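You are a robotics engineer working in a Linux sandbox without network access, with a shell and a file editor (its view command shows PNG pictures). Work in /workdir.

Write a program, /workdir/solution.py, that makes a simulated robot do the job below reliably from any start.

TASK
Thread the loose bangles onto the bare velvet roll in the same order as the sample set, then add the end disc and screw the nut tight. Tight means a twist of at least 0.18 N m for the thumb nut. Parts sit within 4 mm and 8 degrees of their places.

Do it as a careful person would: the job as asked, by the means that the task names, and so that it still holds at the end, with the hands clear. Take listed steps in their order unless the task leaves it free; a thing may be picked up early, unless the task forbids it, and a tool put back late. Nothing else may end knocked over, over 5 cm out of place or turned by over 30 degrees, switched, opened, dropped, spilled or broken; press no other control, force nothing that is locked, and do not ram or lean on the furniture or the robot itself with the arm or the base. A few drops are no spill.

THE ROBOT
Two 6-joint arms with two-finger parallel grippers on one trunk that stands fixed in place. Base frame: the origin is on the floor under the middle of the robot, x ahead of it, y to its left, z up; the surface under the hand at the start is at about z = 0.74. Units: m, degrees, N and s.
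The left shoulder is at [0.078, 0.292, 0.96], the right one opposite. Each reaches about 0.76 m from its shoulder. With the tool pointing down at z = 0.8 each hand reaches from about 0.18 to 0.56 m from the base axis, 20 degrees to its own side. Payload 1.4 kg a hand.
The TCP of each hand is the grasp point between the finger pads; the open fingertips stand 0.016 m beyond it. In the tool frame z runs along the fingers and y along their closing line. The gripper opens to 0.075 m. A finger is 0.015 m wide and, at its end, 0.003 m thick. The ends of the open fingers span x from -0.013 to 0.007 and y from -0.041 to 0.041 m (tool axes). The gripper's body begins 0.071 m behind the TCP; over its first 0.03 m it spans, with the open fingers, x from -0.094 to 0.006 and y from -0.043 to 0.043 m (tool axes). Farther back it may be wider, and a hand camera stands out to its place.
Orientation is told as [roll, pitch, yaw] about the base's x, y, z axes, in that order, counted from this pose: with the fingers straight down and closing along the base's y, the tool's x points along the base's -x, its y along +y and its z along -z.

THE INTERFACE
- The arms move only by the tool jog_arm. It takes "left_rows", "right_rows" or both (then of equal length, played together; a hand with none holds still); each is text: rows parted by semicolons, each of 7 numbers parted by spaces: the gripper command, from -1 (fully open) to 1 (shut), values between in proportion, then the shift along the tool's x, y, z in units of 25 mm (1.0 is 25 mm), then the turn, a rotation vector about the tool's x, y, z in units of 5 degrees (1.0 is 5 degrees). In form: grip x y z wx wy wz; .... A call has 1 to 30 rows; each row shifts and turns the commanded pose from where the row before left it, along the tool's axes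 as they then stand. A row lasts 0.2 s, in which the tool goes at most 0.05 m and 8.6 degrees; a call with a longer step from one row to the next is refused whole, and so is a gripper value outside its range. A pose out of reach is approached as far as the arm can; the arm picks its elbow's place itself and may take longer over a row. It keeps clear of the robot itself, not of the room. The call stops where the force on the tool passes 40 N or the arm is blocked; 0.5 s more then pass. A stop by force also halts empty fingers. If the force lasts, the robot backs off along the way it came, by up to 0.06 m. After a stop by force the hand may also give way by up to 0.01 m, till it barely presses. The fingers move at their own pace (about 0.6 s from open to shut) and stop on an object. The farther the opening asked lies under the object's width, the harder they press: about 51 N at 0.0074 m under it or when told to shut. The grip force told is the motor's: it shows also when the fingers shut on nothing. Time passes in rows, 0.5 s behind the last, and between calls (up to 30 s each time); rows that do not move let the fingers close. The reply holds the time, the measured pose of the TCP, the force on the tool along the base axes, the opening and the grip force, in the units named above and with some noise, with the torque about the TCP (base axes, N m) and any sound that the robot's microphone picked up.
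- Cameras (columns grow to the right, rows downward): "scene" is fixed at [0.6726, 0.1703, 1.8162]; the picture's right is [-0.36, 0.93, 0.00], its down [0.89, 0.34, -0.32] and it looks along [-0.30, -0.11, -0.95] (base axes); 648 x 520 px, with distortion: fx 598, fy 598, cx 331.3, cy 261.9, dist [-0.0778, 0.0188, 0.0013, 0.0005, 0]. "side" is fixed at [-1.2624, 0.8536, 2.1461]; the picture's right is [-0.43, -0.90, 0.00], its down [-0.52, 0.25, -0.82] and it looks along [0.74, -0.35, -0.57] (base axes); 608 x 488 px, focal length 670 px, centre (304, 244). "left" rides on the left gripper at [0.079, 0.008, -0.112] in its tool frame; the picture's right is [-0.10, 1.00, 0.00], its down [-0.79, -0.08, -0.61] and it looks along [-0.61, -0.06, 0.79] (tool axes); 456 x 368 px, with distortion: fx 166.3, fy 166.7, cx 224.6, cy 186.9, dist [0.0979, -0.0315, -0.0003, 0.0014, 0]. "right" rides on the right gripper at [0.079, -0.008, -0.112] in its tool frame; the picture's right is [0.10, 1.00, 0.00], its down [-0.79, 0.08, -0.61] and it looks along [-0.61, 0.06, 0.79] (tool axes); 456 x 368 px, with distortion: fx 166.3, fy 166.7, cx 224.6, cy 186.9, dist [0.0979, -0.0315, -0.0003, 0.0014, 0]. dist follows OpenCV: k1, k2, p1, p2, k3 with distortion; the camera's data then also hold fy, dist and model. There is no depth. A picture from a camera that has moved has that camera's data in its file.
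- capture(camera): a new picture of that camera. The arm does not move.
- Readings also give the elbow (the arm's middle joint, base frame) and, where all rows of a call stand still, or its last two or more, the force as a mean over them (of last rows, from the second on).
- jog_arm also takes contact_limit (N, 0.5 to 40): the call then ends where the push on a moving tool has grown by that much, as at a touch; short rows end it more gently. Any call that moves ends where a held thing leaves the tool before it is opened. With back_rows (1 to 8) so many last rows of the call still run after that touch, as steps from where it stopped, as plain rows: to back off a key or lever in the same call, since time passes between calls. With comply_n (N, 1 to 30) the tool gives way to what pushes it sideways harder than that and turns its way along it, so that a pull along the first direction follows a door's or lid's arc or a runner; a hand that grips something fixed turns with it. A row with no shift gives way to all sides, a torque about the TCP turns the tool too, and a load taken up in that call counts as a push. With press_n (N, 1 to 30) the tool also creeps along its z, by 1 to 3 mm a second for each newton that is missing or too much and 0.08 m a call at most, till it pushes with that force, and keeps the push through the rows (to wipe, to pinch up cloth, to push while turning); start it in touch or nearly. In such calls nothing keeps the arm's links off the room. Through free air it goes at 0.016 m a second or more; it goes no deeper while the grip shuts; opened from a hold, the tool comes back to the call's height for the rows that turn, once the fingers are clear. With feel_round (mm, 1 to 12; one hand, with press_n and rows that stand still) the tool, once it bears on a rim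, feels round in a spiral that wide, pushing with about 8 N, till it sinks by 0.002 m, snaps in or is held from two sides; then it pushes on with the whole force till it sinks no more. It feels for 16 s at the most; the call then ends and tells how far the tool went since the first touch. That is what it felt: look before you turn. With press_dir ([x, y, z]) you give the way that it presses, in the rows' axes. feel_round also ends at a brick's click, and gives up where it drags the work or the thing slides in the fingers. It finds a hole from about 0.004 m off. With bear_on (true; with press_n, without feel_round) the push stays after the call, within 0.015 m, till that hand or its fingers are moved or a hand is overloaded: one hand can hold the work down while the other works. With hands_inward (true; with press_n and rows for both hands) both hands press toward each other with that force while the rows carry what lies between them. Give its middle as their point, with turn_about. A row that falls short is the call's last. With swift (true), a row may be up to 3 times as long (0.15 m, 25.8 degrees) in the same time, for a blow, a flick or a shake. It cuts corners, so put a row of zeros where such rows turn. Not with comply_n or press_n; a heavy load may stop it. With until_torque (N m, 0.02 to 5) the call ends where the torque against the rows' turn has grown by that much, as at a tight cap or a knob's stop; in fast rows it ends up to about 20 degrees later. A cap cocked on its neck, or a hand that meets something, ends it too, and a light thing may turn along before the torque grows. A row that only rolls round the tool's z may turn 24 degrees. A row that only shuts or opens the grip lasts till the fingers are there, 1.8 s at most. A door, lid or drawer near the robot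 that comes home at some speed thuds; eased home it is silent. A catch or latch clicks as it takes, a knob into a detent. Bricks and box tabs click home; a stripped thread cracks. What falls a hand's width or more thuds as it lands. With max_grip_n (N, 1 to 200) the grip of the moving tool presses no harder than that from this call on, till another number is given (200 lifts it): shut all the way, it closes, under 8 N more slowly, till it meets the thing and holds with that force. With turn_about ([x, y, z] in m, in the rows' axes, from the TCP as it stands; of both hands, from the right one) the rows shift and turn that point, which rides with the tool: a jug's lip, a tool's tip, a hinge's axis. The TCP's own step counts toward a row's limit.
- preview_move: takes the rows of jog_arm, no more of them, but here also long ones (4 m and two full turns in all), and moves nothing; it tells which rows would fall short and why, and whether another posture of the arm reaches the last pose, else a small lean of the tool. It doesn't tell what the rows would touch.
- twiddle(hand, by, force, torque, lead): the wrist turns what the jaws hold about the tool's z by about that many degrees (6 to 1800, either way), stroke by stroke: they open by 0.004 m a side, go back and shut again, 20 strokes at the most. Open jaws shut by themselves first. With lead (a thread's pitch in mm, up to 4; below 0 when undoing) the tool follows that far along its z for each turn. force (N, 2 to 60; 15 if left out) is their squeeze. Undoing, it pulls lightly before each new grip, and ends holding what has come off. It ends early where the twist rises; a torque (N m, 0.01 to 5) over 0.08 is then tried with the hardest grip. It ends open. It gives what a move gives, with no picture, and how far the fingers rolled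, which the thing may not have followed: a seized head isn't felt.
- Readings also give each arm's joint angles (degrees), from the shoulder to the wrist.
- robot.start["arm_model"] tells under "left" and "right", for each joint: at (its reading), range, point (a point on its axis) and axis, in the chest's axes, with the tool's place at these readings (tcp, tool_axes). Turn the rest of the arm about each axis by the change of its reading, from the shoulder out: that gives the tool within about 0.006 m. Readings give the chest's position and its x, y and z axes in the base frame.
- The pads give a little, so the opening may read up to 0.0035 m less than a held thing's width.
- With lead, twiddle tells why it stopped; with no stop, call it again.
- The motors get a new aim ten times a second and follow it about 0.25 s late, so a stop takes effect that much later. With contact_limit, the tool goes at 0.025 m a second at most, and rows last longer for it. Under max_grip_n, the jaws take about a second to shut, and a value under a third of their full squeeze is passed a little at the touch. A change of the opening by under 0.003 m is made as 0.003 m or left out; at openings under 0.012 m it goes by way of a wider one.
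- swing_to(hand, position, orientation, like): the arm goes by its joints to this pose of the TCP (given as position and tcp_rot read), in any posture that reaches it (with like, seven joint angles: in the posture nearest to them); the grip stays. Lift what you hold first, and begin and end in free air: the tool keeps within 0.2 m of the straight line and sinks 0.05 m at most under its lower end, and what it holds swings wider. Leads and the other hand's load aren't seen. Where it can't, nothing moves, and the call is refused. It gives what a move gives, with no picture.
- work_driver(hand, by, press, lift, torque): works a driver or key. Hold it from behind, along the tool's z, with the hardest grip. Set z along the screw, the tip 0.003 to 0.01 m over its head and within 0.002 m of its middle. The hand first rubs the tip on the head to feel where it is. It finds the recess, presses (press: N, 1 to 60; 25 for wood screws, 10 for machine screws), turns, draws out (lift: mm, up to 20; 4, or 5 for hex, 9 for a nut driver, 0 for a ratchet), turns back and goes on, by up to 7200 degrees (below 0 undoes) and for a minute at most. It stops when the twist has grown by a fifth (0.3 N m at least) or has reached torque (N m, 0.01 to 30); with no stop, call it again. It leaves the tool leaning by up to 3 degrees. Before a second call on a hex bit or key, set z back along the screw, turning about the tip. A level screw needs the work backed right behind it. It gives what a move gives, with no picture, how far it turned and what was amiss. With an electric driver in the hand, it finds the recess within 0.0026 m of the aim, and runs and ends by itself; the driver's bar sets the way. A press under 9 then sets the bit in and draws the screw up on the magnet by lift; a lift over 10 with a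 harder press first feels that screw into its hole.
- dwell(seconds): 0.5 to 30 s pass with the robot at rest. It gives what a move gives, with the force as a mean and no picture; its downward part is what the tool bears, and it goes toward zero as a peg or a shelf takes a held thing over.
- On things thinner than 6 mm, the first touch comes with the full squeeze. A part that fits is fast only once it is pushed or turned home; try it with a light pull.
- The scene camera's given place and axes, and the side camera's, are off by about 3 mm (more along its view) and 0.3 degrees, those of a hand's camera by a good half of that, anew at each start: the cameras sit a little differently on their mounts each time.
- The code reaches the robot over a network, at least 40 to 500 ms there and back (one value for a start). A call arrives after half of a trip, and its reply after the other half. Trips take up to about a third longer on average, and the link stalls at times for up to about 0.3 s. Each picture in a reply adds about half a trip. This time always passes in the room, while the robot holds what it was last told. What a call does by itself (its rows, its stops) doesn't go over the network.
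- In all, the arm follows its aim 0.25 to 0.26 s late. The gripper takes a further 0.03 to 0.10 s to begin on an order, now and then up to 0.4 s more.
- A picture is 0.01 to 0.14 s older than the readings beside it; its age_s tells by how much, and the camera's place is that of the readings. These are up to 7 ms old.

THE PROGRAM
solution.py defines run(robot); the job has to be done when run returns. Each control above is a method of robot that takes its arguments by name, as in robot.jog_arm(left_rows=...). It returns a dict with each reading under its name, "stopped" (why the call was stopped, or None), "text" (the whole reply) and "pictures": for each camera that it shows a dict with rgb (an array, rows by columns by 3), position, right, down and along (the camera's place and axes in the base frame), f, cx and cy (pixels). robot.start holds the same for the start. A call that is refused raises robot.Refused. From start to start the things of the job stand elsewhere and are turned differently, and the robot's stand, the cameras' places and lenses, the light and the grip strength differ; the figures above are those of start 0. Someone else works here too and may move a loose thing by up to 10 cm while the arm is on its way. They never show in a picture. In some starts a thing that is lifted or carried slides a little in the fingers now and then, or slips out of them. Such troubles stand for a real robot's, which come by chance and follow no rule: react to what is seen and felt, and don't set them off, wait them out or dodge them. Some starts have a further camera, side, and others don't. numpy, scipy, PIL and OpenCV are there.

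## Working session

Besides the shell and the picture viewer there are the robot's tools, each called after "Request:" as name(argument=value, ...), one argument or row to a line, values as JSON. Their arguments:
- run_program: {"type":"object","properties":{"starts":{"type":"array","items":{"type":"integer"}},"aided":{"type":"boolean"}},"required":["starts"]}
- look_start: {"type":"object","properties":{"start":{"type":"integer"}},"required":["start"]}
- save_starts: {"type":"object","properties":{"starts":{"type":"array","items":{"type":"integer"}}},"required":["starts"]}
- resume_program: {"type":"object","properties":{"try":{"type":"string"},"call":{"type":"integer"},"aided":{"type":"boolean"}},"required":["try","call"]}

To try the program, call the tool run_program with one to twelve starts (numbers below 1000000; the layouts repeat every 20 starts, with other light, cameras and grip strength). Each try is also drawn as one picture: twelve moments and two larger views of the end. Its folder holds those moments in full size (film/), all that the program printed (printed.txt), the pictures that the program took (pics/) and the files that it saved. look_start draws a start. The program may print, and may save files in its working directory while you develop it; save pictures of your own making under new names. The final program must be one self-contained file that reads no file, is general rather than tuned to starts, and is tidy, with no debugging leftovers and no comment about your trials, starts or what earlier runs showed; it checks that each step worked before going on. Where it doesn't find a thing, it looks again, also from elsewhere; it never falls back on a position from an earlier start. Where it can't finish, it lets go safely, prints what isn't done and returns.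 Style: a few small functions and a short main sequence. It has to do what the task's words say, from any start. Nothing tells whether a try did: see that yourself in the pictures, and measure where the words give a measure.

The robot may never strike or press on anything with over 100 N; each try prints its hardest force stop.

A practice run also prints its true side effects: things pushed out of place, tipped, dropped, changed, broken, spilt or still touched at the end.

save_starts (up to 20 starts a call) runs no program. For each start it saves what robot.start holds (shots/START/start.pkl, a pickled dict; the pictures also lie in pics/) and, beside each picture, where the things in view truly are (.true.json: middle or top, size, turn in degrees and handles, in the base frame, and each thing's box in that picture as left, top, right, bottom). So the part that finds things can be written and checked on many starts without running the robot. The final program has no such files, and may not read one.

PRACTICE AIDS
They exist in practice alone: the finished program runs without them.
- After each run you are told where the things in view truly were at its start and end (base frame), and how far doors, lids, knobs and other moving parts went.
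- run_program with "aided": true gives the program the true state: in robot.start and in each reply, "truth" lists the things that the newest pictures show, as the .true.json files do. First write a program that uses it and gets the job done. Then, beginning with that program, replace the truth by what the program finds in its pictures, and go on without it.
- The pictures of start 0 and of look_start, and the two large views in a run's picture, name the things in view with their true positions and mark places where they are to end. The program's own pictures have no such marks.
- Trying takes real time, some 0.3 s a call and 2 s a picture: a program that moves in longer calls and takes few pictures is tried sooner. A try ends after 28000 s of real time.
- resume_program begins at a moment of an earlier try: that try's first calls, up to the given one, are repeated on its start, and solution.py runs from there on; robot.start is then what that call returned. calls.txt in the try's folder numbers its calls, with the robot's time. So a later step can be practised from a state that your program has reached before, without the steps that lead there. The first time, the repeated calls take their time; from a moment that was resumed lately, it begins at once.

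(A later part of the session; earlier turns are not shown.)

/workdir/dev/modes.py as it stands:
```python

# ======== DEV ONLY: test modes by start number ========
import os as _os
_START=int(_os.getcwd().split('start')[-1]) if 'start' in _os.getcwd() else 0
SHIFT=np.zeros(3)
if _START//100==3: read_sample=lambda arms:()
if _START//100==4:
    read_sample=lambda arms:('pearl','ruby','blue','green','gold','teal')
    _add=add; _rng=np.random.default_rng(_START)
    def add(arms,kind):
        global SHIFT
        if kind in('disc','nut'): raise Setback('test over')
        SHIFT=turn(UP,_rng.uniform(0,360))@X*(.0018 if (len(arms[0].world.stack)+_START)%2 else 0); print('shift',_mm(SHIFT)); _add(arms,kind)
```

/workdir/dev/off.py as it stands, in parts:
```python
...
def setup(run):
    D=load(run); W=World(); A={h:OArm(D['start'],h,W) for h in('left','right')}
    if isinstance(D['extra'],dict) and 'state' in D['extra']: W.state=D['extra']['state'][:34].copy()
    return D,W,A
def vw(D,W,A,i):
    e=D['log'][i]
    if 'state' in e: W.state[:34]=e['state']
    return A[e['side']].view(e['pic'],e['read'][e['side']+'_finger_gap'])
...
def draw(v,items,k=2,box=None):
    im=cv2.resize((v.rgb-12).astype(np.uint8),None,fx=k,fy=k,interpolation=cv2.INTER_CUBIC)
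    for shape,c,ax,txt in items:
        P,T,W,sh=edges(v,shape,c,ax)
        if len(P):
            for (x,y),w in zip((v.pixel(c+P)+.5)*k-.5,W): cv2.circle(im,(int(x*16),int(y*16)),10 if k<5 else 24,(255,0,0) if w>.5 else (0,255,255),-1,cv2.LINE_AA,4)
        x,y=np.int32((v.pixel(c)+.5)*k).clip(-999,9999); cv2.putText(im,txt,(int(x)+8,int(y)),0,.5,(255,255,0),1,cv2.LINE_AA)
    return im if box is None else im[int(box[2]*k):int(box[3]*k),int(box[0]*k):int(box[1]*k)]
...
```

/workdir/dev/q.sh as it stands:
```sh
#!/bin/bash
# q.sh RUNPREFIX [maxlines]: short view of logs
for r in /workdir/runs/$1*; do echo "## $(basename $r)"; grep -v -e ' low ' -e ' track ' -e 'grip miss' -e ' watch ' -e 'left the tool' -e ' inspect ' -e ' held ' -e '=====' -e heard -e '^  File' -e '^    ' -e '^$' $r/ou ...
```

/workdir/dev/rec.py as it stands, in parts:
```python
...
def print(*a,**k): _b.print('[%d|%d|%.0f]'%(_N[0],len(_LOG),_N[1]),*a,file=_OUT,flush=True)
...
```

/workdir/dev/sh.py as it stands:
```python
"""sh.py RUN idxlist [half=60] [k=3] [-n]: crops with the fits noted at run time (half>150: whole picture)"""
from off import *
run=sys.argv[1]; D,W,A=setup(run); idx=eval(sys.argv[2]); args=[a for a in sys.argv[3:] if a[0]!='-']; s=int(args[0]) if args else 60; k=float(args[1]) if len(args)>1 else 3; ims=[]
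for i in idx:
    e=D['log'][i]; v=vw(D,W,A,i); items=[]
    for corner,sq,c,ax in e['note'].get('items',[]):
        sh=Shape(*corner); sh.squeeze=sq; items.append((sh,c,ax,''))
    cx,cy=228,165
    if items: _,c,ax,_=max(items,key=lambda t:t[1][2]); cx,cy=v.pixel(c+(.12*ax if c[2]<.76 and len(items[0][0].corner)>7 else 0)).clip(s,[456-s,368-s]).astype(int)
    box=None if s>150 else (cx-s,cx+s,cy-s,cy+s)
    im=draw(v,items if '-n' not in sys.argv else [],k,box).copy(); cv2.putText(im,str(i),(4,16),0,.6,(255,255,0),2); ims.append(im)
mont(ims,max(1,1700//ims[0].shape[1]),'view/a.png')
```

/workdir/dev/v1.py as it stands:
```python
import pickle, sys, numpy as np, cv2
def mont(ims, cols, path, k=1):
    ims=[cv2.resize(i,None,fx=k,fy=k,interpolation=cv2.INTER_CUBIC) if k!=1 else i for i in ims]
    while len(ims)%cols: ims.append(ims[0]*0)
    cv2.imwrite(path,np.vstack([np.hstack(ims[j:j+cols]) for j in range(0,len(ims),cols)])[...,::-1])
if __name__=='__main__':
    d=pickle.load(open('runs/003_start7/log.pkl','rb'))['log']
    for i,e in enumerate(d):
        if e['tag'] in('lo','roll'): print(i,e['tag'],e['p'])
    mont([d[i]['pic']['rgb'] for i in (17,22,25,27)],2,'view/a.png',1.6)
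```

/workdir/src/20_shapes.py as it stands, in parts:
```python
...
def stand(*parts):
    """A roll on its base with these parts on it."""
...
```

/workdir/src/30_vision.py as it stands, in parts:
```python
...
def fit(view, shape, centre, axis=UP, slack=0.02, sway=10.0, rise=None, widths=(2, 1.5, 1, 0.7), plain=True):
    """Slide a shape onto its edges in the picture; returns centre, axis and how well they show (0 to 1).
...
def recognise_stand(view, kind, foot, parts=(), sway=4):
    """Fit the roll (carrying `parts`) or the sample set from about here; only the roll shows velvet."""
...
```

```bash
cd /workdir; dev/q.sh 025_start4
```

```text
## 025_start401
[47|16|136] shift (-0.6 -1.7 +0.0)
[91|32|246] check q0.68  | CAUGHT z145 tilt 13 q0.67 [(0.897, 18)]
[91|32|246] poke 14.4 left 55.683 62.859
[99|33|268] sunk 0.022
[105|34|289] check q0.78  | CAUGHT z144 tilt 15 q0.60 [(0.897, 18)]
[105|34|289] poke 14.362 left 65.769 72.004
[115|35|320] sunk 0.02
[121|36|342] check q0.81 pearl | None [(0.778, 0)]
[121|36|342] shift (-0.0 +0.0 +0.0)
[167|54|431] check q0.68 pearl | None [(0.907, 41)]
[171|55|444] check q0.75 pearl | None [(0.907, 41)]
[269|82|845] STOPPED stopped in row 27 (right hand): the arm was blocked (forearm on something outside); the commanded pose is now the measured one
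[269|82|845] the right arm stopped: stopped in row 27 (right hand): the arm was blocked (forearm on something outside); the commanded pose is now the measured one; trying again
[274|83|858] check q0.75 pearl | None [(0.907, 41)]
[276|84|860] check q0.75 pearl | None [(0.907, 41)]
[293|87|937] STOPPED stopped in row 15 (right hand): the arm was blocked; the commanded pose is now the measured one
[293|87|937] the right arm stopped: stopped in row 15 (right hand): the arm was blocked; the commanded pose is now the measured one; trying again
[299|88|954] check q0.75 pearl | None [(0.907, 41)]
[301|89|956] check q0.76 pearl | None [(0.907, 41)]
[303|89|970] STOPPED stopped in row 26 (right hand): the arm was blocked; the commanded pose is now the measured one
[303|89|970] the right arm stopped: stopped in row 26 (right hand): the arm was blocked; the commanded pose is now the measured one; trying again
[308|90|985] check q0.75 pearl | None [(0.907, 41)]
[310|91|987] check q0.76 pearl | None [(0.907, 41)]
[312|91|1001] STOPPED stopped in row 25 (right hand): the arm was blocked; the commanded pose is now the measured one
[312|91|1001] the right arm stopped: stopped in row 25 (right hand): the arm was blocked; the commanded pose is now the measured one; trying again
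[317|92|1016] check q0.75 pearl | None [(0.907, 41)]
[319|93|1018] check q0.77 pearl | None [(0.907, 41)]
[321|93|1032] STOPPED stopped in row 26 (right hand): the arm was blocked; the commanded pose is now the measured one
[321|93|1032] the right arm stopped: stopped in row 26 (right hand): the arm was blocked; the commanded pose is now the measured one; trying again
[326|94|1047] check q0.75 pearl | None [(0.907, 41)]
[328|95|1049] check q0.75 pearl | None [(0.907, 41)]
[328|95|1049] Not finished: the ruby part does not get onto the roll. On the roll: pearl; the nut is not tight.
[334|95|1065] cpu 165 wall 1572
## 025_start402
[47|16|147] shift (-0.0 +0.0 +0.0)
[81|28|251] check q0.67 pearl pearl | None [(0.778, 0)]
[81|28|251] shift (+1.2 -1.3 +0.0)
[116|40|328] check q0.68 pearl pearl | CAUGHT z152 tilt 20 q0.64 [(0.905, 18)]
[116|40|328] poke 14.33 left 109.875 108.003
[124|41|353] sunk 0.024
[130|42|377] check q0.71 pearl | None [(0.905, 17)]
[132|43|379] check q0.72 pearl | None [(0.905, 17)]
[407|123|1627] no ruby part is found within reach; trying again
[412|124|1646] check q0.70 pearl | None [(0.905, 17)]
[414|125|1648] check q0.72 pearl | None [(0.905, 17)]
[645|197|2685] no ruby part is found within reach; trying again
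[650|198|2703] check q0.71 pearl | CAUGHT z151 tilt 15 q0.56 [(0.905, 17)]
[650|198|2703] poke 14.522 left 89.794 93.871
[658|199|2734] sunk 0.024
[664|200|2758] check q0.72 pearl | None [(0.904, 16)]
[666|201|2760] check q0.73 pearl | None [(0.904, 16)]
[901|273|3795] no ruby part is found within reach; trying again
[906|274|3813] check q0.71 pearl | None [(0.904, 16)]
[908|275|3821] check q0.71 pearl | None [(0.904, 16)]
[1146|347|4871] no ruby part is found within reach; trying again
[1153|348|4902] check q0.72 pearl | None [(0.904, 16)]
[1155|349|4910] check q0.72 pearl | CAUGHT z151 tilt 15 q0.55 [(0.904, 16)]
[1155|349|4910] poke 14.317 left -30.256 152.72
[1164|350|4942] sunk 0.022
[1170|351|4966] check q0.70 pearl | CAUGHT z152 tilt 15 q0.56 [(0.902, 12)]
[1170|351|4966] poke 14.441 left 99.862 99.555
[1180|352|5001] sunk 0.026
[1184|353|5015] check q0.70 pearl ruby | None [(0.794, 0)]
[1184|353|5015] shift (+0.0 +0.0 +0.0)
[1221|365|5092] check q0.63 pearl pearl pearl blue | None [(0.813, 0)]
[1221|365|5092] shift (-0.7 +1.7 +0.0)
[1256|377|5170] check q0.66 pearl ruby blue | CAUGHT z145 tilt 12 q0.74 [(0.898, 17)]
[1256|377|5170] poke 14.518 left 99.776 -74.201
[1265|378|5200] sunk 0.02
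[1271|379|5224] check q0.72 pearl ruby blue | CAUGHT z144 tilt 18 q0.70 [(0.897, 18)]
[1271|379|5224] poke 14.542 left 99.731 -77.856
[1279|380|5253] sunk 0.022
[1285|381|5277] check q0.72 pearl pearl pearl blue | CAUGHT z144 tilt 18 q0.69 [(0.897, 19)]
[1285|381|5277] poke 14.552 left 99.69 -78.194
[1293|382|5307] sunk 0.022
[1299|383|5331] check q0.72 pearl ruby blue | CAUGHT z144 tilt 19 q0.69 [(0.898, 20)]
[1299|383|5331] poke 14.552 left 99.759 -77.947
[1307|384|5361] sunk 0.021
[1311|385|5374] check q0.74 pearl ruby blue | None [(0.898, 19)]
[1313|386|5376] check q0.74 pearl ruby blue | None [(0.898, 19)]
[1362|402|5477] check q0.68 pearl pearl pearl blue | CAUGHT z152 tilt 11 q0.61 [(0.897, 19), (0.905, 19)]
[1362|402|5477] poke 14.427 right 136.287 -46.722
[1374|403|5514] sunk 0.026
[1378|404|5527] check q0.72 pearl ruby blue | None [(0.898, 19), (0.906, 19)]
[1380|405|5529] check q0.73 pearl pearl pearl blue | None [(0.898, 19), (0.906, 19)]
[1528|448|6094] STOPPED stopped in row 21 (left hand): the force on the tool passed its limit at 40 N (the readings are from after the stop); the commanded pose is now the measured one
[1528|448|6094] the left arm stopped: stopped in row 21 (left hand): the force on the tool passed its limit at 40 N (the readings are from after the stop); the commanded pose is now the meas
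[1539|450|6128] STOPPED stopped in row 4 (right hand): the force on the tool passed its limit at 40 N (the readings are from after the stop); the commanded pose is now the measured one
[1539|450|6128] Not finished: the right arm stopped: stopped in row 4 (right hand): the force on the tool passed its limit at 40 N (the readings are from after the stop); the commanded pose 
[1544|450|6144] cpu 1033 wall 6912
## 025_start407
[46|16|133] shift (+1.0 +1.5 +0.0)
[68|23|213] the roll does not show; trying again
[83|25|254] check q0.77 ruby | None []
[83|25|254] shift (-0.0 +0.0 +0.0)
[115|37|312] check q0.64 ruby | None [(0.785, 0)]
[119|38|327] check q0.72 ruby | None [(0.785, 0)]
[365|118|1365] no ruby part is found within reach; trying again
[370|119|1381] check q0.73 ruby | None [(0.785, 0)]
[375|120|1402] check q0.71 ruby pearl | None [(0.785, 0)]
[375|120|1402] shift (+1.8 -0.2 +0.0)
[414|132|1483] check q0.67 ruby | CAUGHT z151 tilt 32 q0.59 [(0.9, 33)]
[414|132|1483] poke 14.024 right 136.714 148.335
[424|133|1512] sunk 0.025
[428|134|1525] check q0.72 ruby | None [(0.9, 33)]
[433|135|1546] check q0.69 ruby pearl | None [(0.9, 33)]
[479|149|1640] check q0.60 ruby | CAUGHT z147 tilt 23 q0.57 [(0.912, 32), (0.899, 32)]
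[479|149|1640] poke 14.343 right 86.869 85.453
[487|150|1665] sunk 0.02
[491|151|1677] check q0.73 ruby | None [(0.912, 32), (0.899, 32)]
[496|152|1698] check q0.71 ruby pearl | None [(0.912, 32), (0.899, 32)]
[720|226|2623] no blue part is found within reach; trying again
[727|227|2646] check q0.72 ruby | None [(0.912, 32), (0.899, 32)]
[729|228|2648] check q0.73 ruby | None [(0.912, 32), (0.899, 32)]
[945|300|3502] no blue part is found within reach; trying again
[952|301|3525] check q0.71 ruby | None [(0.912, 32), (0.899, 32)]
[954|302|3527] check q0.73 ruby | None [(0.912, 32), (0.899, 32)]
[1175|374|4407] no blue part is found within reach; trying again
[1182|375|4430] check q0.73 ruby | None [(0.912, 32), (0.899, 32)]
[1184|376|4432] check q0.72 ruby | None [(0.912, 32), (0.899, 32)]
[1405|448|5302] no blue part is found within reach; trying again
[1412|449|5326] check q0.71 ruby | None [(0.912, 32), (0.899, 32)]
[1414|450|5327] check q0.73 ruby | None [(0.912, 32), (0.899, 32)]
[1414|450|5327] Not finished: the blue part does not get onto the roll. On the roll: pearl, ruby; the nut is not tight.
[1419|450|5340] cpu 1257 wall 6612
## 025_start409
[48|16|154] shift (-0.7 +1.7 +0.0)
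[110|34|331] check q0.68 pearl pearl | None [(0.778, 0)]
[110|34|331] shift (-0.0 +0.0 +0.0)
[180|58|491] check q0.66 pearl pearl | CAUGHT z147 tilt 14 q0.62 [(0.903, 13)]
[180|58|491] poke 13.915 right -173.437 9.752
[188|59|516] sunk 0.024
[194|60|540] check q0.64 pearl ruby | None [(0.794, 0)]
[194|60|540] shift (+1.8 +0.1 +0.0)
[236|74|637] check q0.66 pearl ruby | CAUGHT z146 tilt 21 q0.66 [(0.899, 18)]
[236|74|637] poke 14.379 right 116.439 115.537
[244|75|660] sunk 0.023
[250|76|683] check q0.69 pearl ruby | CAUGHT z147 tilt 18 q0.58 [(0.9, 19)]
[250|76|683] poke 14.198 right 86.577 86.471
[260|77|719] sunk 0.023
[266|78|743] check q0.71 pearl ruby | None [(0.899, 20)]
[268|79|746] check q0.70 pearl ruby | None [(0.899, 20)]
[314|95|847] check q0.65 pearl ruby | None [(0.913, 12), (0.899, 19)]
[318|96|864] check q0.68 pearl ruby | None [(0.913, 12), (0.899, 19)]
[542|166|1864] no blue part is found within reach; trying again
[547|167|1885] check q0.68 pearl ruby | None [(0.913, 12), (0.899, 19)]
[549|168|1888] check q0.71 pearl ruby | None [(0.913, 12), (0.899, 19)]
[741|231|2713] no blue part is found within reach; trying again
[746|232|2730] check q0.68 pearl ruby | None [(0.913, 12), (0.899, 19)]
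[748|233|2737] check q0.70 pearl ruby | None [(0.913, 12), (0.899, 19)]
[983|306|3779] no blue part is found within reach; trying again
[988|307|3798] check q0.68 pearl ruby | None [(0.913, 12), (0.899, 19)]
[990|308|3805] check q0.70 pearl ruby | None [(0.913, 12), (0.899, 19)]
[1176|370|4598] no blue part is found within reach; trying again
[1181|371|4618] check q0.68 pearl ruby | None [(0.913, 12), (0.899, 19)]
[1183|372|4625] check q0.68 pearl ruby | None [(0.913, 12), (0.899, 19)]
[1183|372|4625] Not finished: the blue part does not get onto the roll. On the roll: pearl, ruby; the nut is not tight.
[1188|372|4639] cpu 867 wall 5657
## 025_start410
[46|16|145] shift (-0.0 +0.0 +0.0)
[86|30|253] check q0.66 pearl pearl | None [(0.778, 0)]
[86|30|253] shift (+1.3 -1.2 +0.0)
[221|78|744] no ruby part is found within reach; trying again
[226|79|786] check q0.75 pearl | None []
[231|80|808] check q0.72 pearl | None []
[365|128|1292] no ruby part is found within reach; trying again
[370|129|1333] check q0.74 pearl | None []
[375|130|1354] check q0.71 pearl | None []
[510|178|1840] no ruby part is found within reach; trying again
[517|179|1895] check q0.71 pearl | None []
[519|180|1902] check q0.70 pearl | None []
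[654|228|2387] no ruby part is found within reach; trying again
[659|229|2429] check q0.75 pearl | None []
[664|230|2450] check q0.71 pearl | None []
[799|278|2936] no ruby part is found within reach; trying again
[806|279|2990] check q0.70 pearl | None []
[808|280|2997] check q0.69 pearl | None []
[943|328|3484] no ruby part is found within reach; trying again
[950|329|3539] check q0.72 pearl | None []
[952|330|3546] check q0.69 pearl | None []
[952|330|3546] Not finished: the ruby part does not get onto the roll. On the roll: pearl; the nut is not tight.
[957|330|3562] cpu 860 wall 4589
## 025_start417
[48|16|149] shift (+1.7 -0.5 +0.0)
[85|30|249] check q0.62  | CAUGHT z152 tilt 34 q0.70 [(0.899, 32)]
[85|30|249] poke 14.367 right -176.939 -174.071
[90|31|268] Not finished: the roll does not show. On the roll: nothing; the nut is not tight.
[95|31|283] cpu 62 wall 617
```

```bash
cd /workdir; for s in 300 307; do echo "## $s"; grep -v -e ' track ' -e 'grip miss' -e heard runs/025_start$s/out.txt | cut -c1-170 | head -24; done; for s in 303 306 312 316; do echo "## $s"; grep -v -e ' track ' -e 'grip miss' -e heard -e inspect runs/025_start$s/out.txt | cut -c1-150 | sed -n '/===== nut/,$p' | head -18; done
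```

```text
## 300
[47|16|142] ===== disc
[52|17|190] inspect left disc [0.428 0.316 0.754] tilt 0 disc q0.84 d (+2.4 +0.1 -0.8) tilt 1 T(+4.2 -3.1 -1.9) tilt 0 
[63|21|207] held disc q0.81 in(+5.0 -0.5 +14.7) L17.7/0 g57.1 T(+6.7 -3.0 -3.2) tilt 1
[63|21|207] watch 8.65 -40.932 45.342 0.161
[69|23|226]   low (+0.2 +2.6 +69.9) TRUE(-2.7 +1.6 +73.0) 1/0 own+0.2 q0.77/0.73/0.00 q0.83 in(+4.8 -0.3 +15.0) L17.6/-0 g57.1 
[73|25|231]   low (-3.0 +1.3 +36.9) TRUE(-3.5 +1.0 +37.0) 1/0 own-0.1 q0.76/0.74/0.51 q0.71 in(+4.5 -0.1 +15.8) L16.7/0 g57.1 m2(-0.7 +0.5 -3.4)
[77|27|236]   low (-0.0 -0.1 +28.1) TRUE(+0.0 +0.0 +29.0) 1/0 own+2.5 q0.77/0.75/0.62 q0.75 in(+4.7 -0.3 +15.3) L17.1/0 g57.1 m2(+0.2 -0.1 +0.8)
[78|27|239] sunk 0.023
[81|28|242] cap disc q0.59 (+1.3 +0.5 -0.9) ([0.375, 0.024, 0.918], 0)
[81|28|242] ===== nut
[86|29|260] inspect right nut [0.246 0.022 0.761] tilt 0 none T(+1.1 -3.3 +0.4) tilt 0 
[89|30|271] inspect right nut [ 0.23  -0.028  0.757] tilt 0 nut q0.55 d (+0.1 +2.3 -3.4) tilt 0 T(+1.3 -1.6 -3.8) tilt 0 
[100|34|291] held nut q0.15 in(+27.5 +4.1 +53.7) L28.2/-0 g23.1 T(-0.1 +29.8 +110.9) tilt 0
[100|34|291] the nut part is not in the fingers; trying again
[103|35|299] held nut q0.16 in(+33.0 +1.1 +61.6) L17.8/2 g23.1 T(+30.4 +39.5 +114.9) tilt 0
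[109|36|319] cap nut q0.00 (+0.0 +0.0 +0.0) ([0.229, -0.026, 0.761], 0)
[111|37|321] cap nut q0.00 (+0.0 +0.0 +0.0) ([0.229, -0.026, 0.761], 0)
[113|38|323] cap nut q0.00 (+0.0 +0.0 +0.0) ([0.229, -0.026, 0.761], 0)
[116|39|337] inspect left teal [0.324 0.428 0.746] tilt 0 teal q0.80 d (+1.0 +0.7 -0.4) tilt 1 T(+2.6 -1.3 +0.2) tilt 0 
[122|40|360] inspect right blue [0.27  0.144 0.757] tilt 0 blue q0.81 d (+0.4 +1.4 -1.7) tilt 1 T(+2.0 -2.4 -0.3) tilt 0 
[125|41|374] inspect right nut [ 0.231 -0.027  0.76 ] tilt 0 nut q0.67 d (+1.0 +5.4 -4.5) tilt 0 T(+1.5 -1.5 -1.4) tilt 0 
[137|45|398] held nut q0.20 in(-105.1 -7.7 +158.3) L28.6/4 g23.5 T(-30.1 -99.4 +120.2) tilt 0
[137|45|398] the nut part is not in the fingers; trying again
[141|46|402] held nut q0.42 in(-105.3 -4.2 +164.5) L26.4/4 g23.5 T(-32.5 -75.8 +63.0) tilt 0
## 307
[46|16|138] ===== disc
[51|17|189] inspect left disc [0.544 0.173 0.753] tilt 0 disc q0.83 d (+2.9 -0.9 +0.4) tilt 1 T(-1.4 -2.2 -2.9) tilt 0 
[62|21|205] held disc q0.83 in(+4.7 +1.0 +13.7) L17.5/0 g56.1 T(+0.2 -3.0 -2.0) tilt 1
[65|22|214] held disc q0.79 in(+6.2 +1.0 +13.3) L15.8/-0 g56.1 T(+0.0 -2.0 -0.8) tilt 5
[75|23|246] inspect right disc [0.445 0.091 0.754] tilt 0 disc q0.84 d (+0.1 -0.2 +1.4) tilt 1 T(-0.5 -2.0 -2.0) tilt 0 m3(+1.9 +0.3 +1.7)
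[86|27|263] held disc q0.79 in(+2.4 +0.5 +14.7) L21.2/-0 g57.9 T(+0.5 -0.7 -1.3) tilt 1
[86|27|263] watch 8.48 16.895 -67.109 0.16
[92|29|281] the roll does not show; trying again
[97|30|299] held disc q0.80 in(+2.3 +0.5 +14.9) L21.2/-0 g57.9 T(+2.0 -0.8 -2.8) tilt 1
[106|31|323] cap disc q0.00 (+0.0 +0.0 +0.0) ([0.441, 0.093, 0.807], 1)
[111|32|344] cap disc q0.00 (+0.0 +0.0 +0.0) ([0.439, 0.094, 0.756], 0)
[113|33|346] cap disc q0.00 (+0.0 +0.0 +0.0) ([0.439, 0.094, 0.756], 0)
[118|34|371] inspect right disc [0.439 0.092 0.753] tilt 0 disc q0.84 d (-0.2 -0.1 +0.2) tilt 1 T(+0.3 -1.7 -2.5) tilt 0 m3(-0.1 +2.3 +1.9)
[129|38|387] held disc q0.79 in(+2.3 +0.5 +14.7) L21.3/-0 g57.9 T(+2.1 -1.3 -1.6) tilt 2
[129|38|387] watch 8.48 16.897 -67.108 0.16
[135|40|407] the roll does not show; trying again
[140|41|425] held disc q0.81 in(+2.2 +0.5 +14.8) L21.6/-0 g57.9 T(+1.0 -0.0 -3.5) tilt 1
[149|42|448] cap disc q0.00 (+0.0 +0.0 +0.0) ([0.441, 0.093, 0.81], 1)
[151|43|450] cap disc q0.00 (+0.0 +0.0 +0.0) ([0.437, 0.097, 0.756], 0)
[156|44|471] cap disc q0.00 (+0.0 +0.0 +0.0) ([0.437, 0.097, 0.756], 0)
[161|45|496] inspect right disc [0.437 0.095 0.753] tilt 0 disc q0.85 d (-0.7 +1.0 -0.0) tilt 1 T(-0.2 -2.3 -2.6) tilt 0 m3(+1.4 +2.7 +2.6)
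[172|49|513] held disc q0.80 in(+3.2 +0.4 +14.7) L21.2/-1 g57.9 T(+1.9 -0.8 -2.3) tilt 2
[172|49|513] watch 8.479 16.898 -67.105 0.16
[178|51|532] the roll does not show; trying again
## 303
[108|34|301] ===== nut
[116|36|325] the nut part is not where it was; trying again
[123|37|351] cap nut q0.00 (+0.0 +0.0 +0.0) ([0.437, -0.076, 0.761], 0)
[125|38|353] cap nut q0.00 (+0.0 +0.0 +0.0) ([0.437, -0.076, 0.761], 0)
[127|39|354] cap nut q0.00 (+0.0 +0.0 +0.0) ([0.437, -0.076, 0.761], 0)
[216|68|694] held nut q0.44 in(-0.1 -1.3 +9.3) L39.5/2 g27.5 T(-1.2 -0.8 -0.5) tilt 2
[216|68|694] watch 8.514 26.911 -58.174 0.159
[222|70|712]   low (-6.1 +1.3 +78.5) TRUE(-8.9 +2.2 +79.0) 7/0 own-6.1 q0.48/0.68/0.00 q0.45 in(+0.7 -1.4 +8.2) L39.6/3 g27.3 
[226|72|717]   low (+1.3 -4.5 +32.8) TRUE(-1.8 +0.9 +43.0) 8/0 own+2.0 q0.56/0.67/0.33 q0.53 in(+3.4 -6.0 +14.3) L55.8/-9 g27.3 m2(-1.0 -0.3 +0.7)
[234|74|732]   low (-1.4 +1.5 +37.1) TRUE(-4.9 +5.9 +43.0) 12/0 own+1.0 q0.44/0.68/0.39 q0.44 in(+0.5 -4.9 +14.7) L63.7/-5 g27.1 m6(-0.4 +1.3 +1.7)
[238|76|737]   low (+2.9 +1.3 +34.1) TRUE(-4.4 +4.5 +37.0) 20/0 own+2.9 q0.48/0.64/0.00 q0.44 in(-0.2 -4.0 +14.4) L63.8/0 g27.1 m2(+0.3 +0.3 -0.1)
[242|78|742]   low (+0.9 +3.0 +32.6) TRUE(-6.7 +2.3 +34.0) 20/0 own+0.9 q0.45/0.68/0.00 q0.44 in(-2.4 -0.4 +13.7) L75.3/1 g27.1 m2(+0.1 -0.4 -1.3)
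[250|80|756]   low (-6.3 +1.3 +28.6) TRUE(-8.5 +1.0 +31.0) 31/0 own+3.3 q0.52/0.68/0.32 q0.42 in(-2.4 -0.2 +18.8) L64.8/-3 g27.1 m6(-1.0 +1.2 -1.5)
[257|82|768]   low (+11.9 +3.9 +34.1) TRUE(-3.1 +0.5 +36.0) 20/0 own+11.9 q0.45/0.66/0.18 q0.49 in(-4.1 +3.3 +20.6) L65.0/-0 g27.1 m5(-0.4 -0.0 +0.2)
[263|84|778]   low (+3.9 -0.4 +31.9) TRUE(-14.3 -3.9 +33.0) 21/0 own+3.9 q0.48/0.73/0.17 q0.46 in(-6.3 +2.8 +24.0) L67.4/-0 g27.1 m4(-0.4 +0.1 -0.7)
[268|86|785]   low (+2.2 +1.5 +30.4) TRUE(-18.8 -3.9 +31.0) 23/0 own+2.2 q0.61/0.73/0.27 q0.43 in(-7.5 +4.6 +25.8) L67.7/-3 g27.1 m3(+0.3 +0.0 -1.8)
[272|88|790]   low (-0.4 -1.2 +30.7) TRUE(-20.6 -5.2 +31.0) 23/0 own-0.4 q0.58/0.72/0.27 q0.49 in(-7.2 +3.1 +25.5) L67.7/-0 g27.1 m2(+0.1 +0.1 -0.9)
[278|88|804] the nut part cannot be centred over the roll; trying again
## 306
[84|28|238] ===== nut
[100|33|272] held nut q0.41 in(+4.4 +1.5 +13.8) L16.3/5 g27.0 T(-6.7 +5.6 -1.9) tilt 1
[100|33|272] watch 8.676 37.359 -47.998 0.162
[106|35|291]   low (+6.9 +5.3 +73.2) TRUE(-4.9 +5.1 +78.0) 0/0 own+6.9 q0.47/0.70/0.00 q0.54 in(+4.2 +1.2 +13.3) L23.3/1 g27.0 
[110|37|297]   low (-3.3 +1.6 +40.4) TRUE(-13.0 +1.2 +45.0) 7/0 own-3.3 q0.51/0.71/0.00 q0.48 in(+5.5 +1.1 +11.8) L26.2/0 g27.0 m2(-0.9 +1.4 +1.2)
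[116|39|306]   low (-1.9 -0.1 +32.2) TRUE(-10.0 +0.1 +36.0) 10/0 own-1.9 q0.53/0.72/0.28 q0.51 in(+5.9 +1.0 +11.0) L26.2/0 g27.0 m4(-0.1 +0.2 -0.6)
[119|41|309]   low (-4.8 -0.6 +34.3) TRUE(-7.8 -0.3 +36.0) 10/0 own-0.8 q0.53/0.71/0.34 q0.48 in(+6.2 +1.0 +10.5) L26.2/0 g27.0 m1(-0.0 -0.4 +0.4)
[122|43|311]   low (+0.2 +0.0 +31.7) TRUE(-2.2 +0.4 +34.0) 10/0 own+3.8 q0.52/0.74/0.33 q0.51 in(+6.2 +1.0 +10.4) L26.4/1 g27.0 m1(+0.5 -0.1 +0.1)
[125|43|322] STOPPED stopped in row 6 (right hand): the held thing left the tool; the commanded pose is now the measured one
[126|43|323] sunk 0.005
[126|43|323] first 90
[129|44|331] nut ([0.376, -0.056, 0.942], -138.0, 1) [0.378, -0.058, 0.842] [1.0, -3.7, 1.4]
[133|45|336] nut ([0.376, -0.056, 0.942], -138.0, 1) [0.379, -0.06, 0.841] [-0.4, -1.0, -1.3]
[138|46|358] cap nut q0.00 (+0.0 +0.0 +0.0) ([0.379, -0.06, 0.94], 0)
[140|47|359] cap nut q0.00 (+0.0 +0.0 +0.0) ([0.379, -0.06, 0.94], 0)
[142|48|361] cap nut q0.00 (+0.0 +0.0 +0.0) ([0.379, -0.06, 0.94], 0)
[391|128|1470] no nut part is found within reach; trying again
[398|129|1496] cap nut q0.00 (+0.0 +0.0 +0.0) ([0.379, -0.06, 0.94], 0)
## 312
[84|28|245] ===== nut
[99|33|275] held nut q0.41 in(-0.5 +0.1 +11.8) L21.0/-4 g27.0 T(+2.4 -3.3 +0.4) tilt 1
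[99|33|275] watch 8.553 -28.184 53.22 0.159
[104|35|290]   low (-0.1 -7.5 +71.4) TRUE(-9.5 -7.6 +75.0) 4/0 own-0.1 q0.57/0.65/0.00 q0.42 in(-0.8 +0.1 +12.7) L24.5/-1 g27.0 
[108|37|296]   low (-8.0 +2.5 +45.1) TRUE(-9.0 +2.0 +45.0) 8/0 own-1.1 q0.57/0.65/0.45 q0.38 in(-0.5 +0.2 +12.3) L24.7/-0 g27.0 m2(-0.2 -0.2 +0.4)
[112|39|301]   low (-0.9 -0.2 +32.2) TRUE(-0.9 -0.5 +33.0) 8/0 own+8.0 q0.58/0.64/0.40 q0.38 in(-1.0 -0.1 +13.3) L15.5/-6 g27.0 m2(+0.2 -0.1 +1.1)
[120|41|317]   low (+3.0 +0.8 +35.2) TRUE(+1.8 +0.9 +35.0) 1/0 own+9.3 q0.60/0.65/0.43 q0.40 in(-0.4 +0.1 +11.9) L25.2/1 g26.9 m6(+0.9 +0.9 +1.7)
[127|43|330]   low (-2.7 -0.4 +28.6) TRUE(-3.1 -0.5 +30.0) 5/0 own+4.0 q0.58/0.66/0.34 q0.37 in(-0.4 +0.4 +11.7) L26.3/1 g26.8 m5(-0.1 -0.1 -0.9)
[130|45|333]   low (+0.2 -0.3 +30.9) TRUE(+0.0 +0.0 +32.0) 6/0 own+5.7 q0.58/0.65/0.38 q0.40 in(-0.1 +0.2 +11.3) L26.3/-0 g26.8 m1(-0.0 +0.3 -2.0)
[133|45|343] sunk 0.003
[133|45|343] first 90
[136|46|352] nut ([0.468, 0.082, 0.944], 105.0, 6) [0.472, 0.08, 0.842] [-3.9, 1.8, 3.9]
[140|47|357] nut ([0.476, 0.078, 0.942], 16.0, 6) [0.47, 0.081, 0.841] [-1.1, 0.8, -1.1]
[144|48|372] cap nut q0.00 (+0.0 +0.0 +0.0) ([0.478, 0.079, 0.938], 26)
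[149|49|393] cap nut q0.00 (+0.0 +0.0 +0.0) ([0.478, 0.079, 0.938], 26)
[151|50|394] cap nut q0.00 (+0.0 +0.0 +0.0) ([0.478, 0.079, 0.938], 26)
[391|130|1462] no nut part is found within reach; trying again
[396|131|1479] cap nut q0.00 (+0.0 +0.0 +0.0) ([0.478, 0.079, 0.938], 26)
## 316
[86|28|271] ===== nut
[111|36|351] held nut q0.45 in(-1.5 +1.1 +11.8) L30.7/-2 g27.6 T(-7.4 +2.0 -0.6) tilt 1
[111|36|351] watch 8.53 32.337 -48.313 0.16
[117|38|368]   low (+3.0 +8.9 +78.6) TRUE(-7.0 +9.4 +81.0) 6/0 own+3.0 q0.49/0.71/0.00 q0.40 in(-2.7 +1.3 +14.8) L33.1/-1 g27.6 
[121|40|375]   low (+5.8 -0.1 +34.8) TRUE(-10.8 -0.2 +42.0) 9/0 own+5.8 q0.55/0.71/0.24 q0.38 in(-5.4 +1.4 +21.9) L39.2/0 g27.6 m2(-1.2 -0.4 -2.0)
[126|42|384]   low (-2.4 -0.2 +34.4) TRUE(-16.6 -0.1 +38.0) 15/0 own-2.4 q0.54/0.69/0.22 q0.37 in(-5.2 +1.1 +18.2) L22.0/1 g27.6 m3(+0.3 +0.2 +0.0)
[133|44|399]   low (-2.2 +1.1 +33.3) TRUE(-12.5 +0.9 +39.0) 2/0 own-2.2 q0.64/0.70/0.00 q0.43 in(-3.3 +1.3 +15.2) L30.2/-1 g27.6 m5(+0.1 +0.3 +1.6)
[141|46|415]   low (-3.2 -0.0 +31.5) TRUE(-10.8 -0.2 +37.0) 8/0 own-3.2 q0.61/0.69/0.00 q0.43 in(-1.7 +1.2 +12.5) L30.7/-2 g27.6 m6(-0.2 +0.5 -1.1)
[146|48|423]   low (-1.7 -0.2 +32.5) TRUE(-8.1 +0.4 +37.0) 9/0 own-1.7 q0.59/0.71/0.28 q0.45 in(-1.1 +1.1 +11.4) L30.9/-1 g27.6 m3(+0.0 -0.2 -0.2)
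[149|50|426]   low (-1.5 +0.1 +32.4) TRUE(-7.2 -0.2 +37.0) 9/0 own-1.5 q0.59/0.70/0.00 q0.45 in(-0.8 +1.2 +11.1) L31.5/-2 g27.6 m1(-0.4 +0.1 +0.3)
[153|52|432]   low (+0.5 +0.1 +31.9) TRUE(-5.0 -0.4 +36.0) 10/0 own+0.5 q0.57/0.71/0.00 q0.44 in(-1.0 +1.2 +11.6) L31.9/-2 g27.6 m2(+0.4 +0.2 -0.1)
[155|52|442] sunk 0.008
[155|52|442] first 78
[158|53|451] nut ([0.486, -0.04, 0.948], -178.0, 10) [0.49, -0.037, 0.841] [-1.8, -2.9, 0.6]
[160|53|454] a pose is out of reach; trying again
[168|54|483] cap nut q0.00 (+0.0 +0.0 +0.0) ([0.488, -0.038, 0.941], 8)
[170|55|485] cap nut q0.00 (+0.0 +0.0 +0.0) ([0.49, -0.037, 0.94], 0)
[172|56|487] cap nut q0.00 (+0.0 +0.0 +0.0) ([0.49, -0.037, 0.94], 0)
```

```bash
cd /workdir; rm -f view/*.png; python3 dev/sh.py 025_start306 "[29,30,31,32,33,34,37,38,41,42,43,45]" 45 4.6
```

```text
Traceback (most recent call last):
  File "/workdir/dev/sh.py", line 12, in <module>
    mont(ims,max(1,1700//ims[0].shape[1]),'view/a.png')
    ~~~~^^^^^^^^^^^^^^^^^^^^^^^^^^^^^^^^^^^^^^^^^^^^^^^
  File "/workdir/dev/v1.py", line 5, in mont
    cv2.imwrite(path,np.vstack([np.hstack(ims[j:j+cols]) for j in range(0,len(ims),cols)])[...,::-1])
                                ~~~~~~~~~^^^^^^^^^^^^^^^
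ValueError: all the input array dimensions except for the concatenation axis must match exactly, but along dimension 0, the array at index 0 has size 414 and the array at index 2 has size 413
```

View /workdir/view/a.png

```text
The path /workdir/view/a.png does not exist. Please provide a valid path.
```

```bash
cd /workdir; python3 dev/sh.py 025_start306 "[29,30,31,32,33,34,37,38,41,42,43,45]" 42 5
```

```text
(no output)
```

View /workdir/view/a.png

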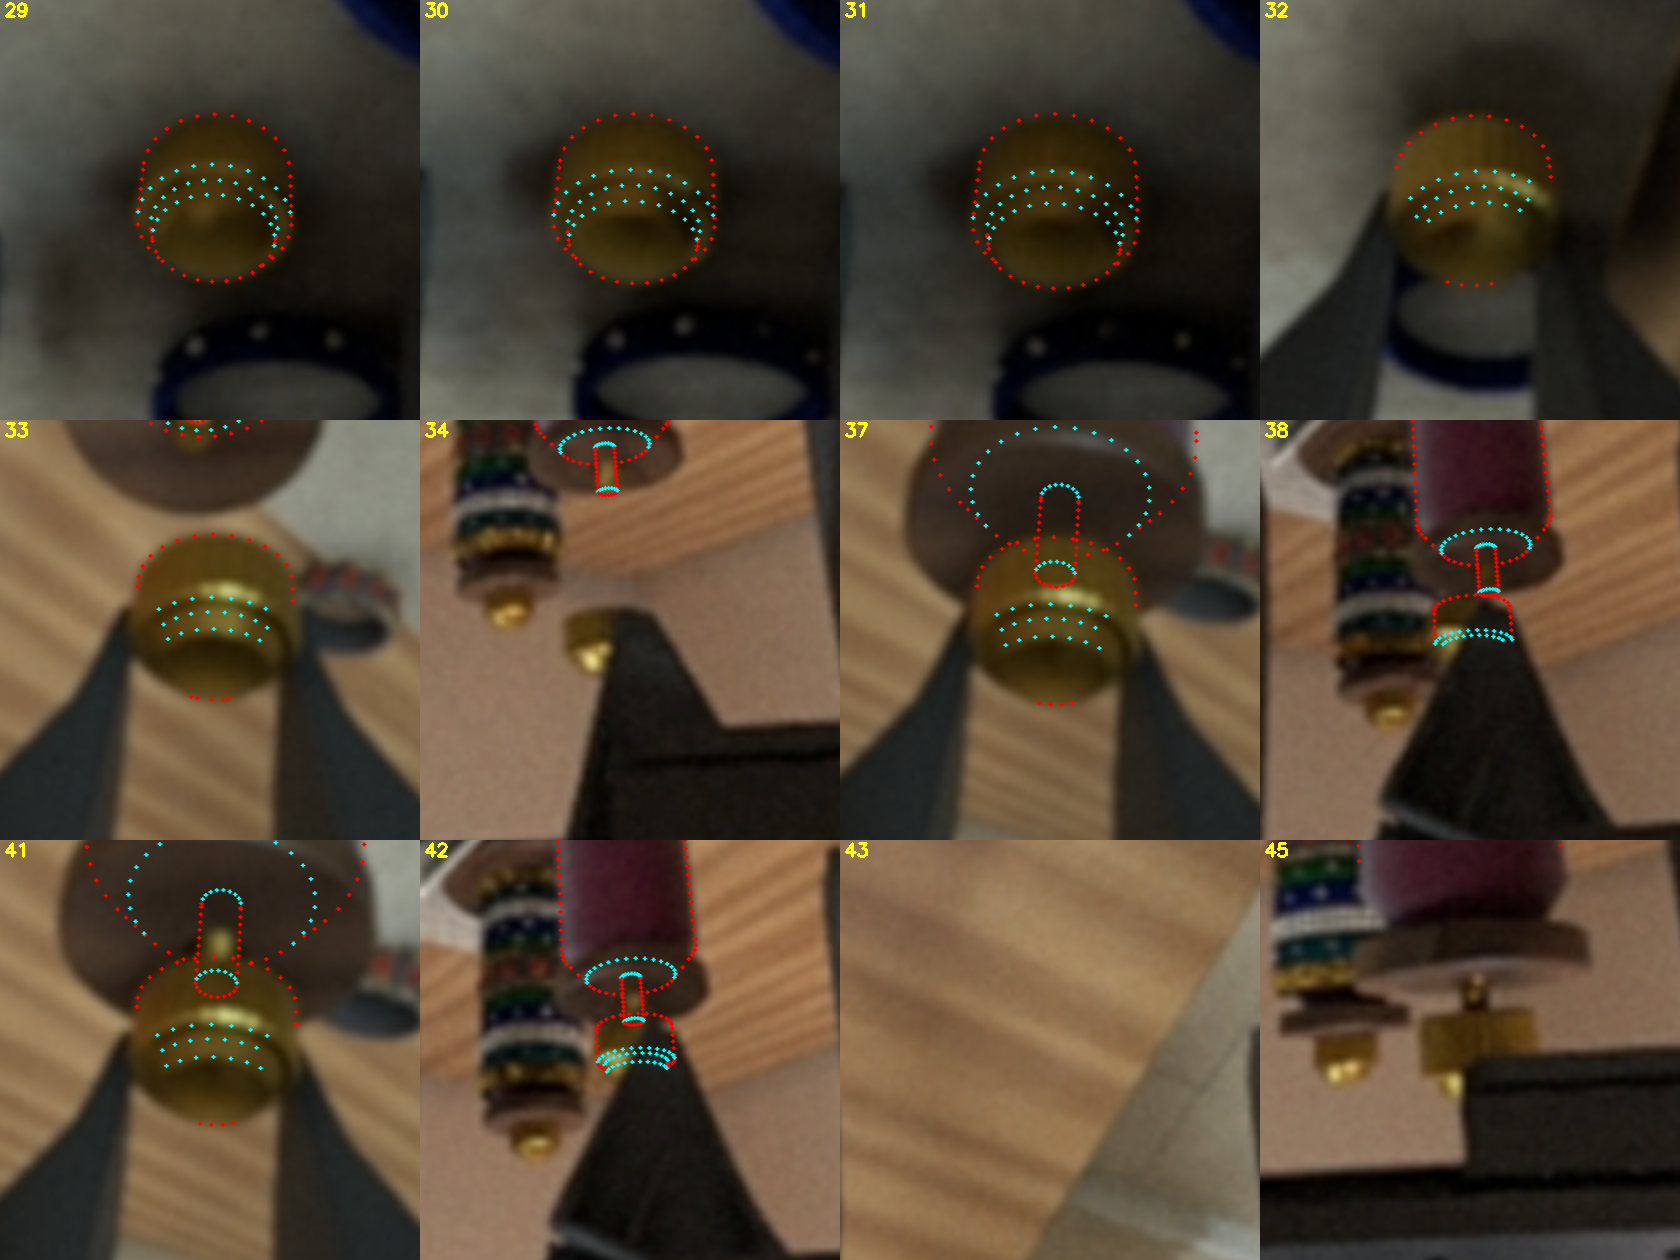

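```bash
cd /workdir; rm -f view/*.png; cat > dev/d2.py <<'EOF'
from off import *
ims=[]
for run,i in(('025_start307',27),('025_start307',28),('025_start407',21),('025_start417',30),('025_start401',32),('025_start402',378)):
    D,W,A=setup(run); e=D['log'][i]; W.stack=e['stack']; v=vw(D,W,A,i); foot=e['stands']['roll']; v.screens=[]
    s=recognise_stand(v,'roll',foot,W.stack,sway=1); f=fit(v,stand(*W.stack),foot,sway=1,widths=(3,2,1.5,1,.7),plain=False); print(run,i,e['side'],s.quality,f,foot)
    ims.append(cv2.resize(draw(v,[(stand(*W.stack),f[0],f[1],'')],2,(98,358,30,290)),(560,560)))
mont(ims,3,'view/a.png')
EOF
python3 dev/d2.py
```

```text
025_start307 27 right 0.0 (array([ 0.4953, -0.1675,  0.7515]), array([ 0.0006, -0.0014,  1.    ]), np.float64(0.7265112020500134)) [ 0.4948 -0.1681  0.7511]
025_start307 28 left 0.6071144389667522 (array([ 0.4901, -0.1627,  0.7577]), array([ 0.0214, -0.0214,  0.9995]), np.float64(0.6071144389667522)) [ 0.4948 -0.1681  0.7511]
025_start407 21 right 0.0 (array([ 0.4951, -0.1679,  0.7531]), array([-0.0007, -0.0005,  1.    ]), np.float64(0.6471501713523464)) [ 0.4955 -0.1705  0.7511]
025_start417 30 right 0.0 (array([ 0.3805, -0.085 ,  0.757 ]), array([ 0.0178, -0.0013,  0.9998]), np.float64(0.6259340738388253)) [ 0.3843 -0.0888  0.751 ]
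025_start401 32 left 0.67013099796492 (array([0.4067, 0.0621, 0.753 ]), array([-0.0003,  0.0113,  0.9999]), np.float64(0.67013099796492)) [0.4074 0.0635 0.751 ]
025_start402 378 right 0.7205124687911185 (array([0.3771, 0.0316, 0.7504]), array([ 0.0125, -0.0062,  0.9999]), np.float64(0.7205124687911185)) [0.3771 0.0317 0.7512]
```

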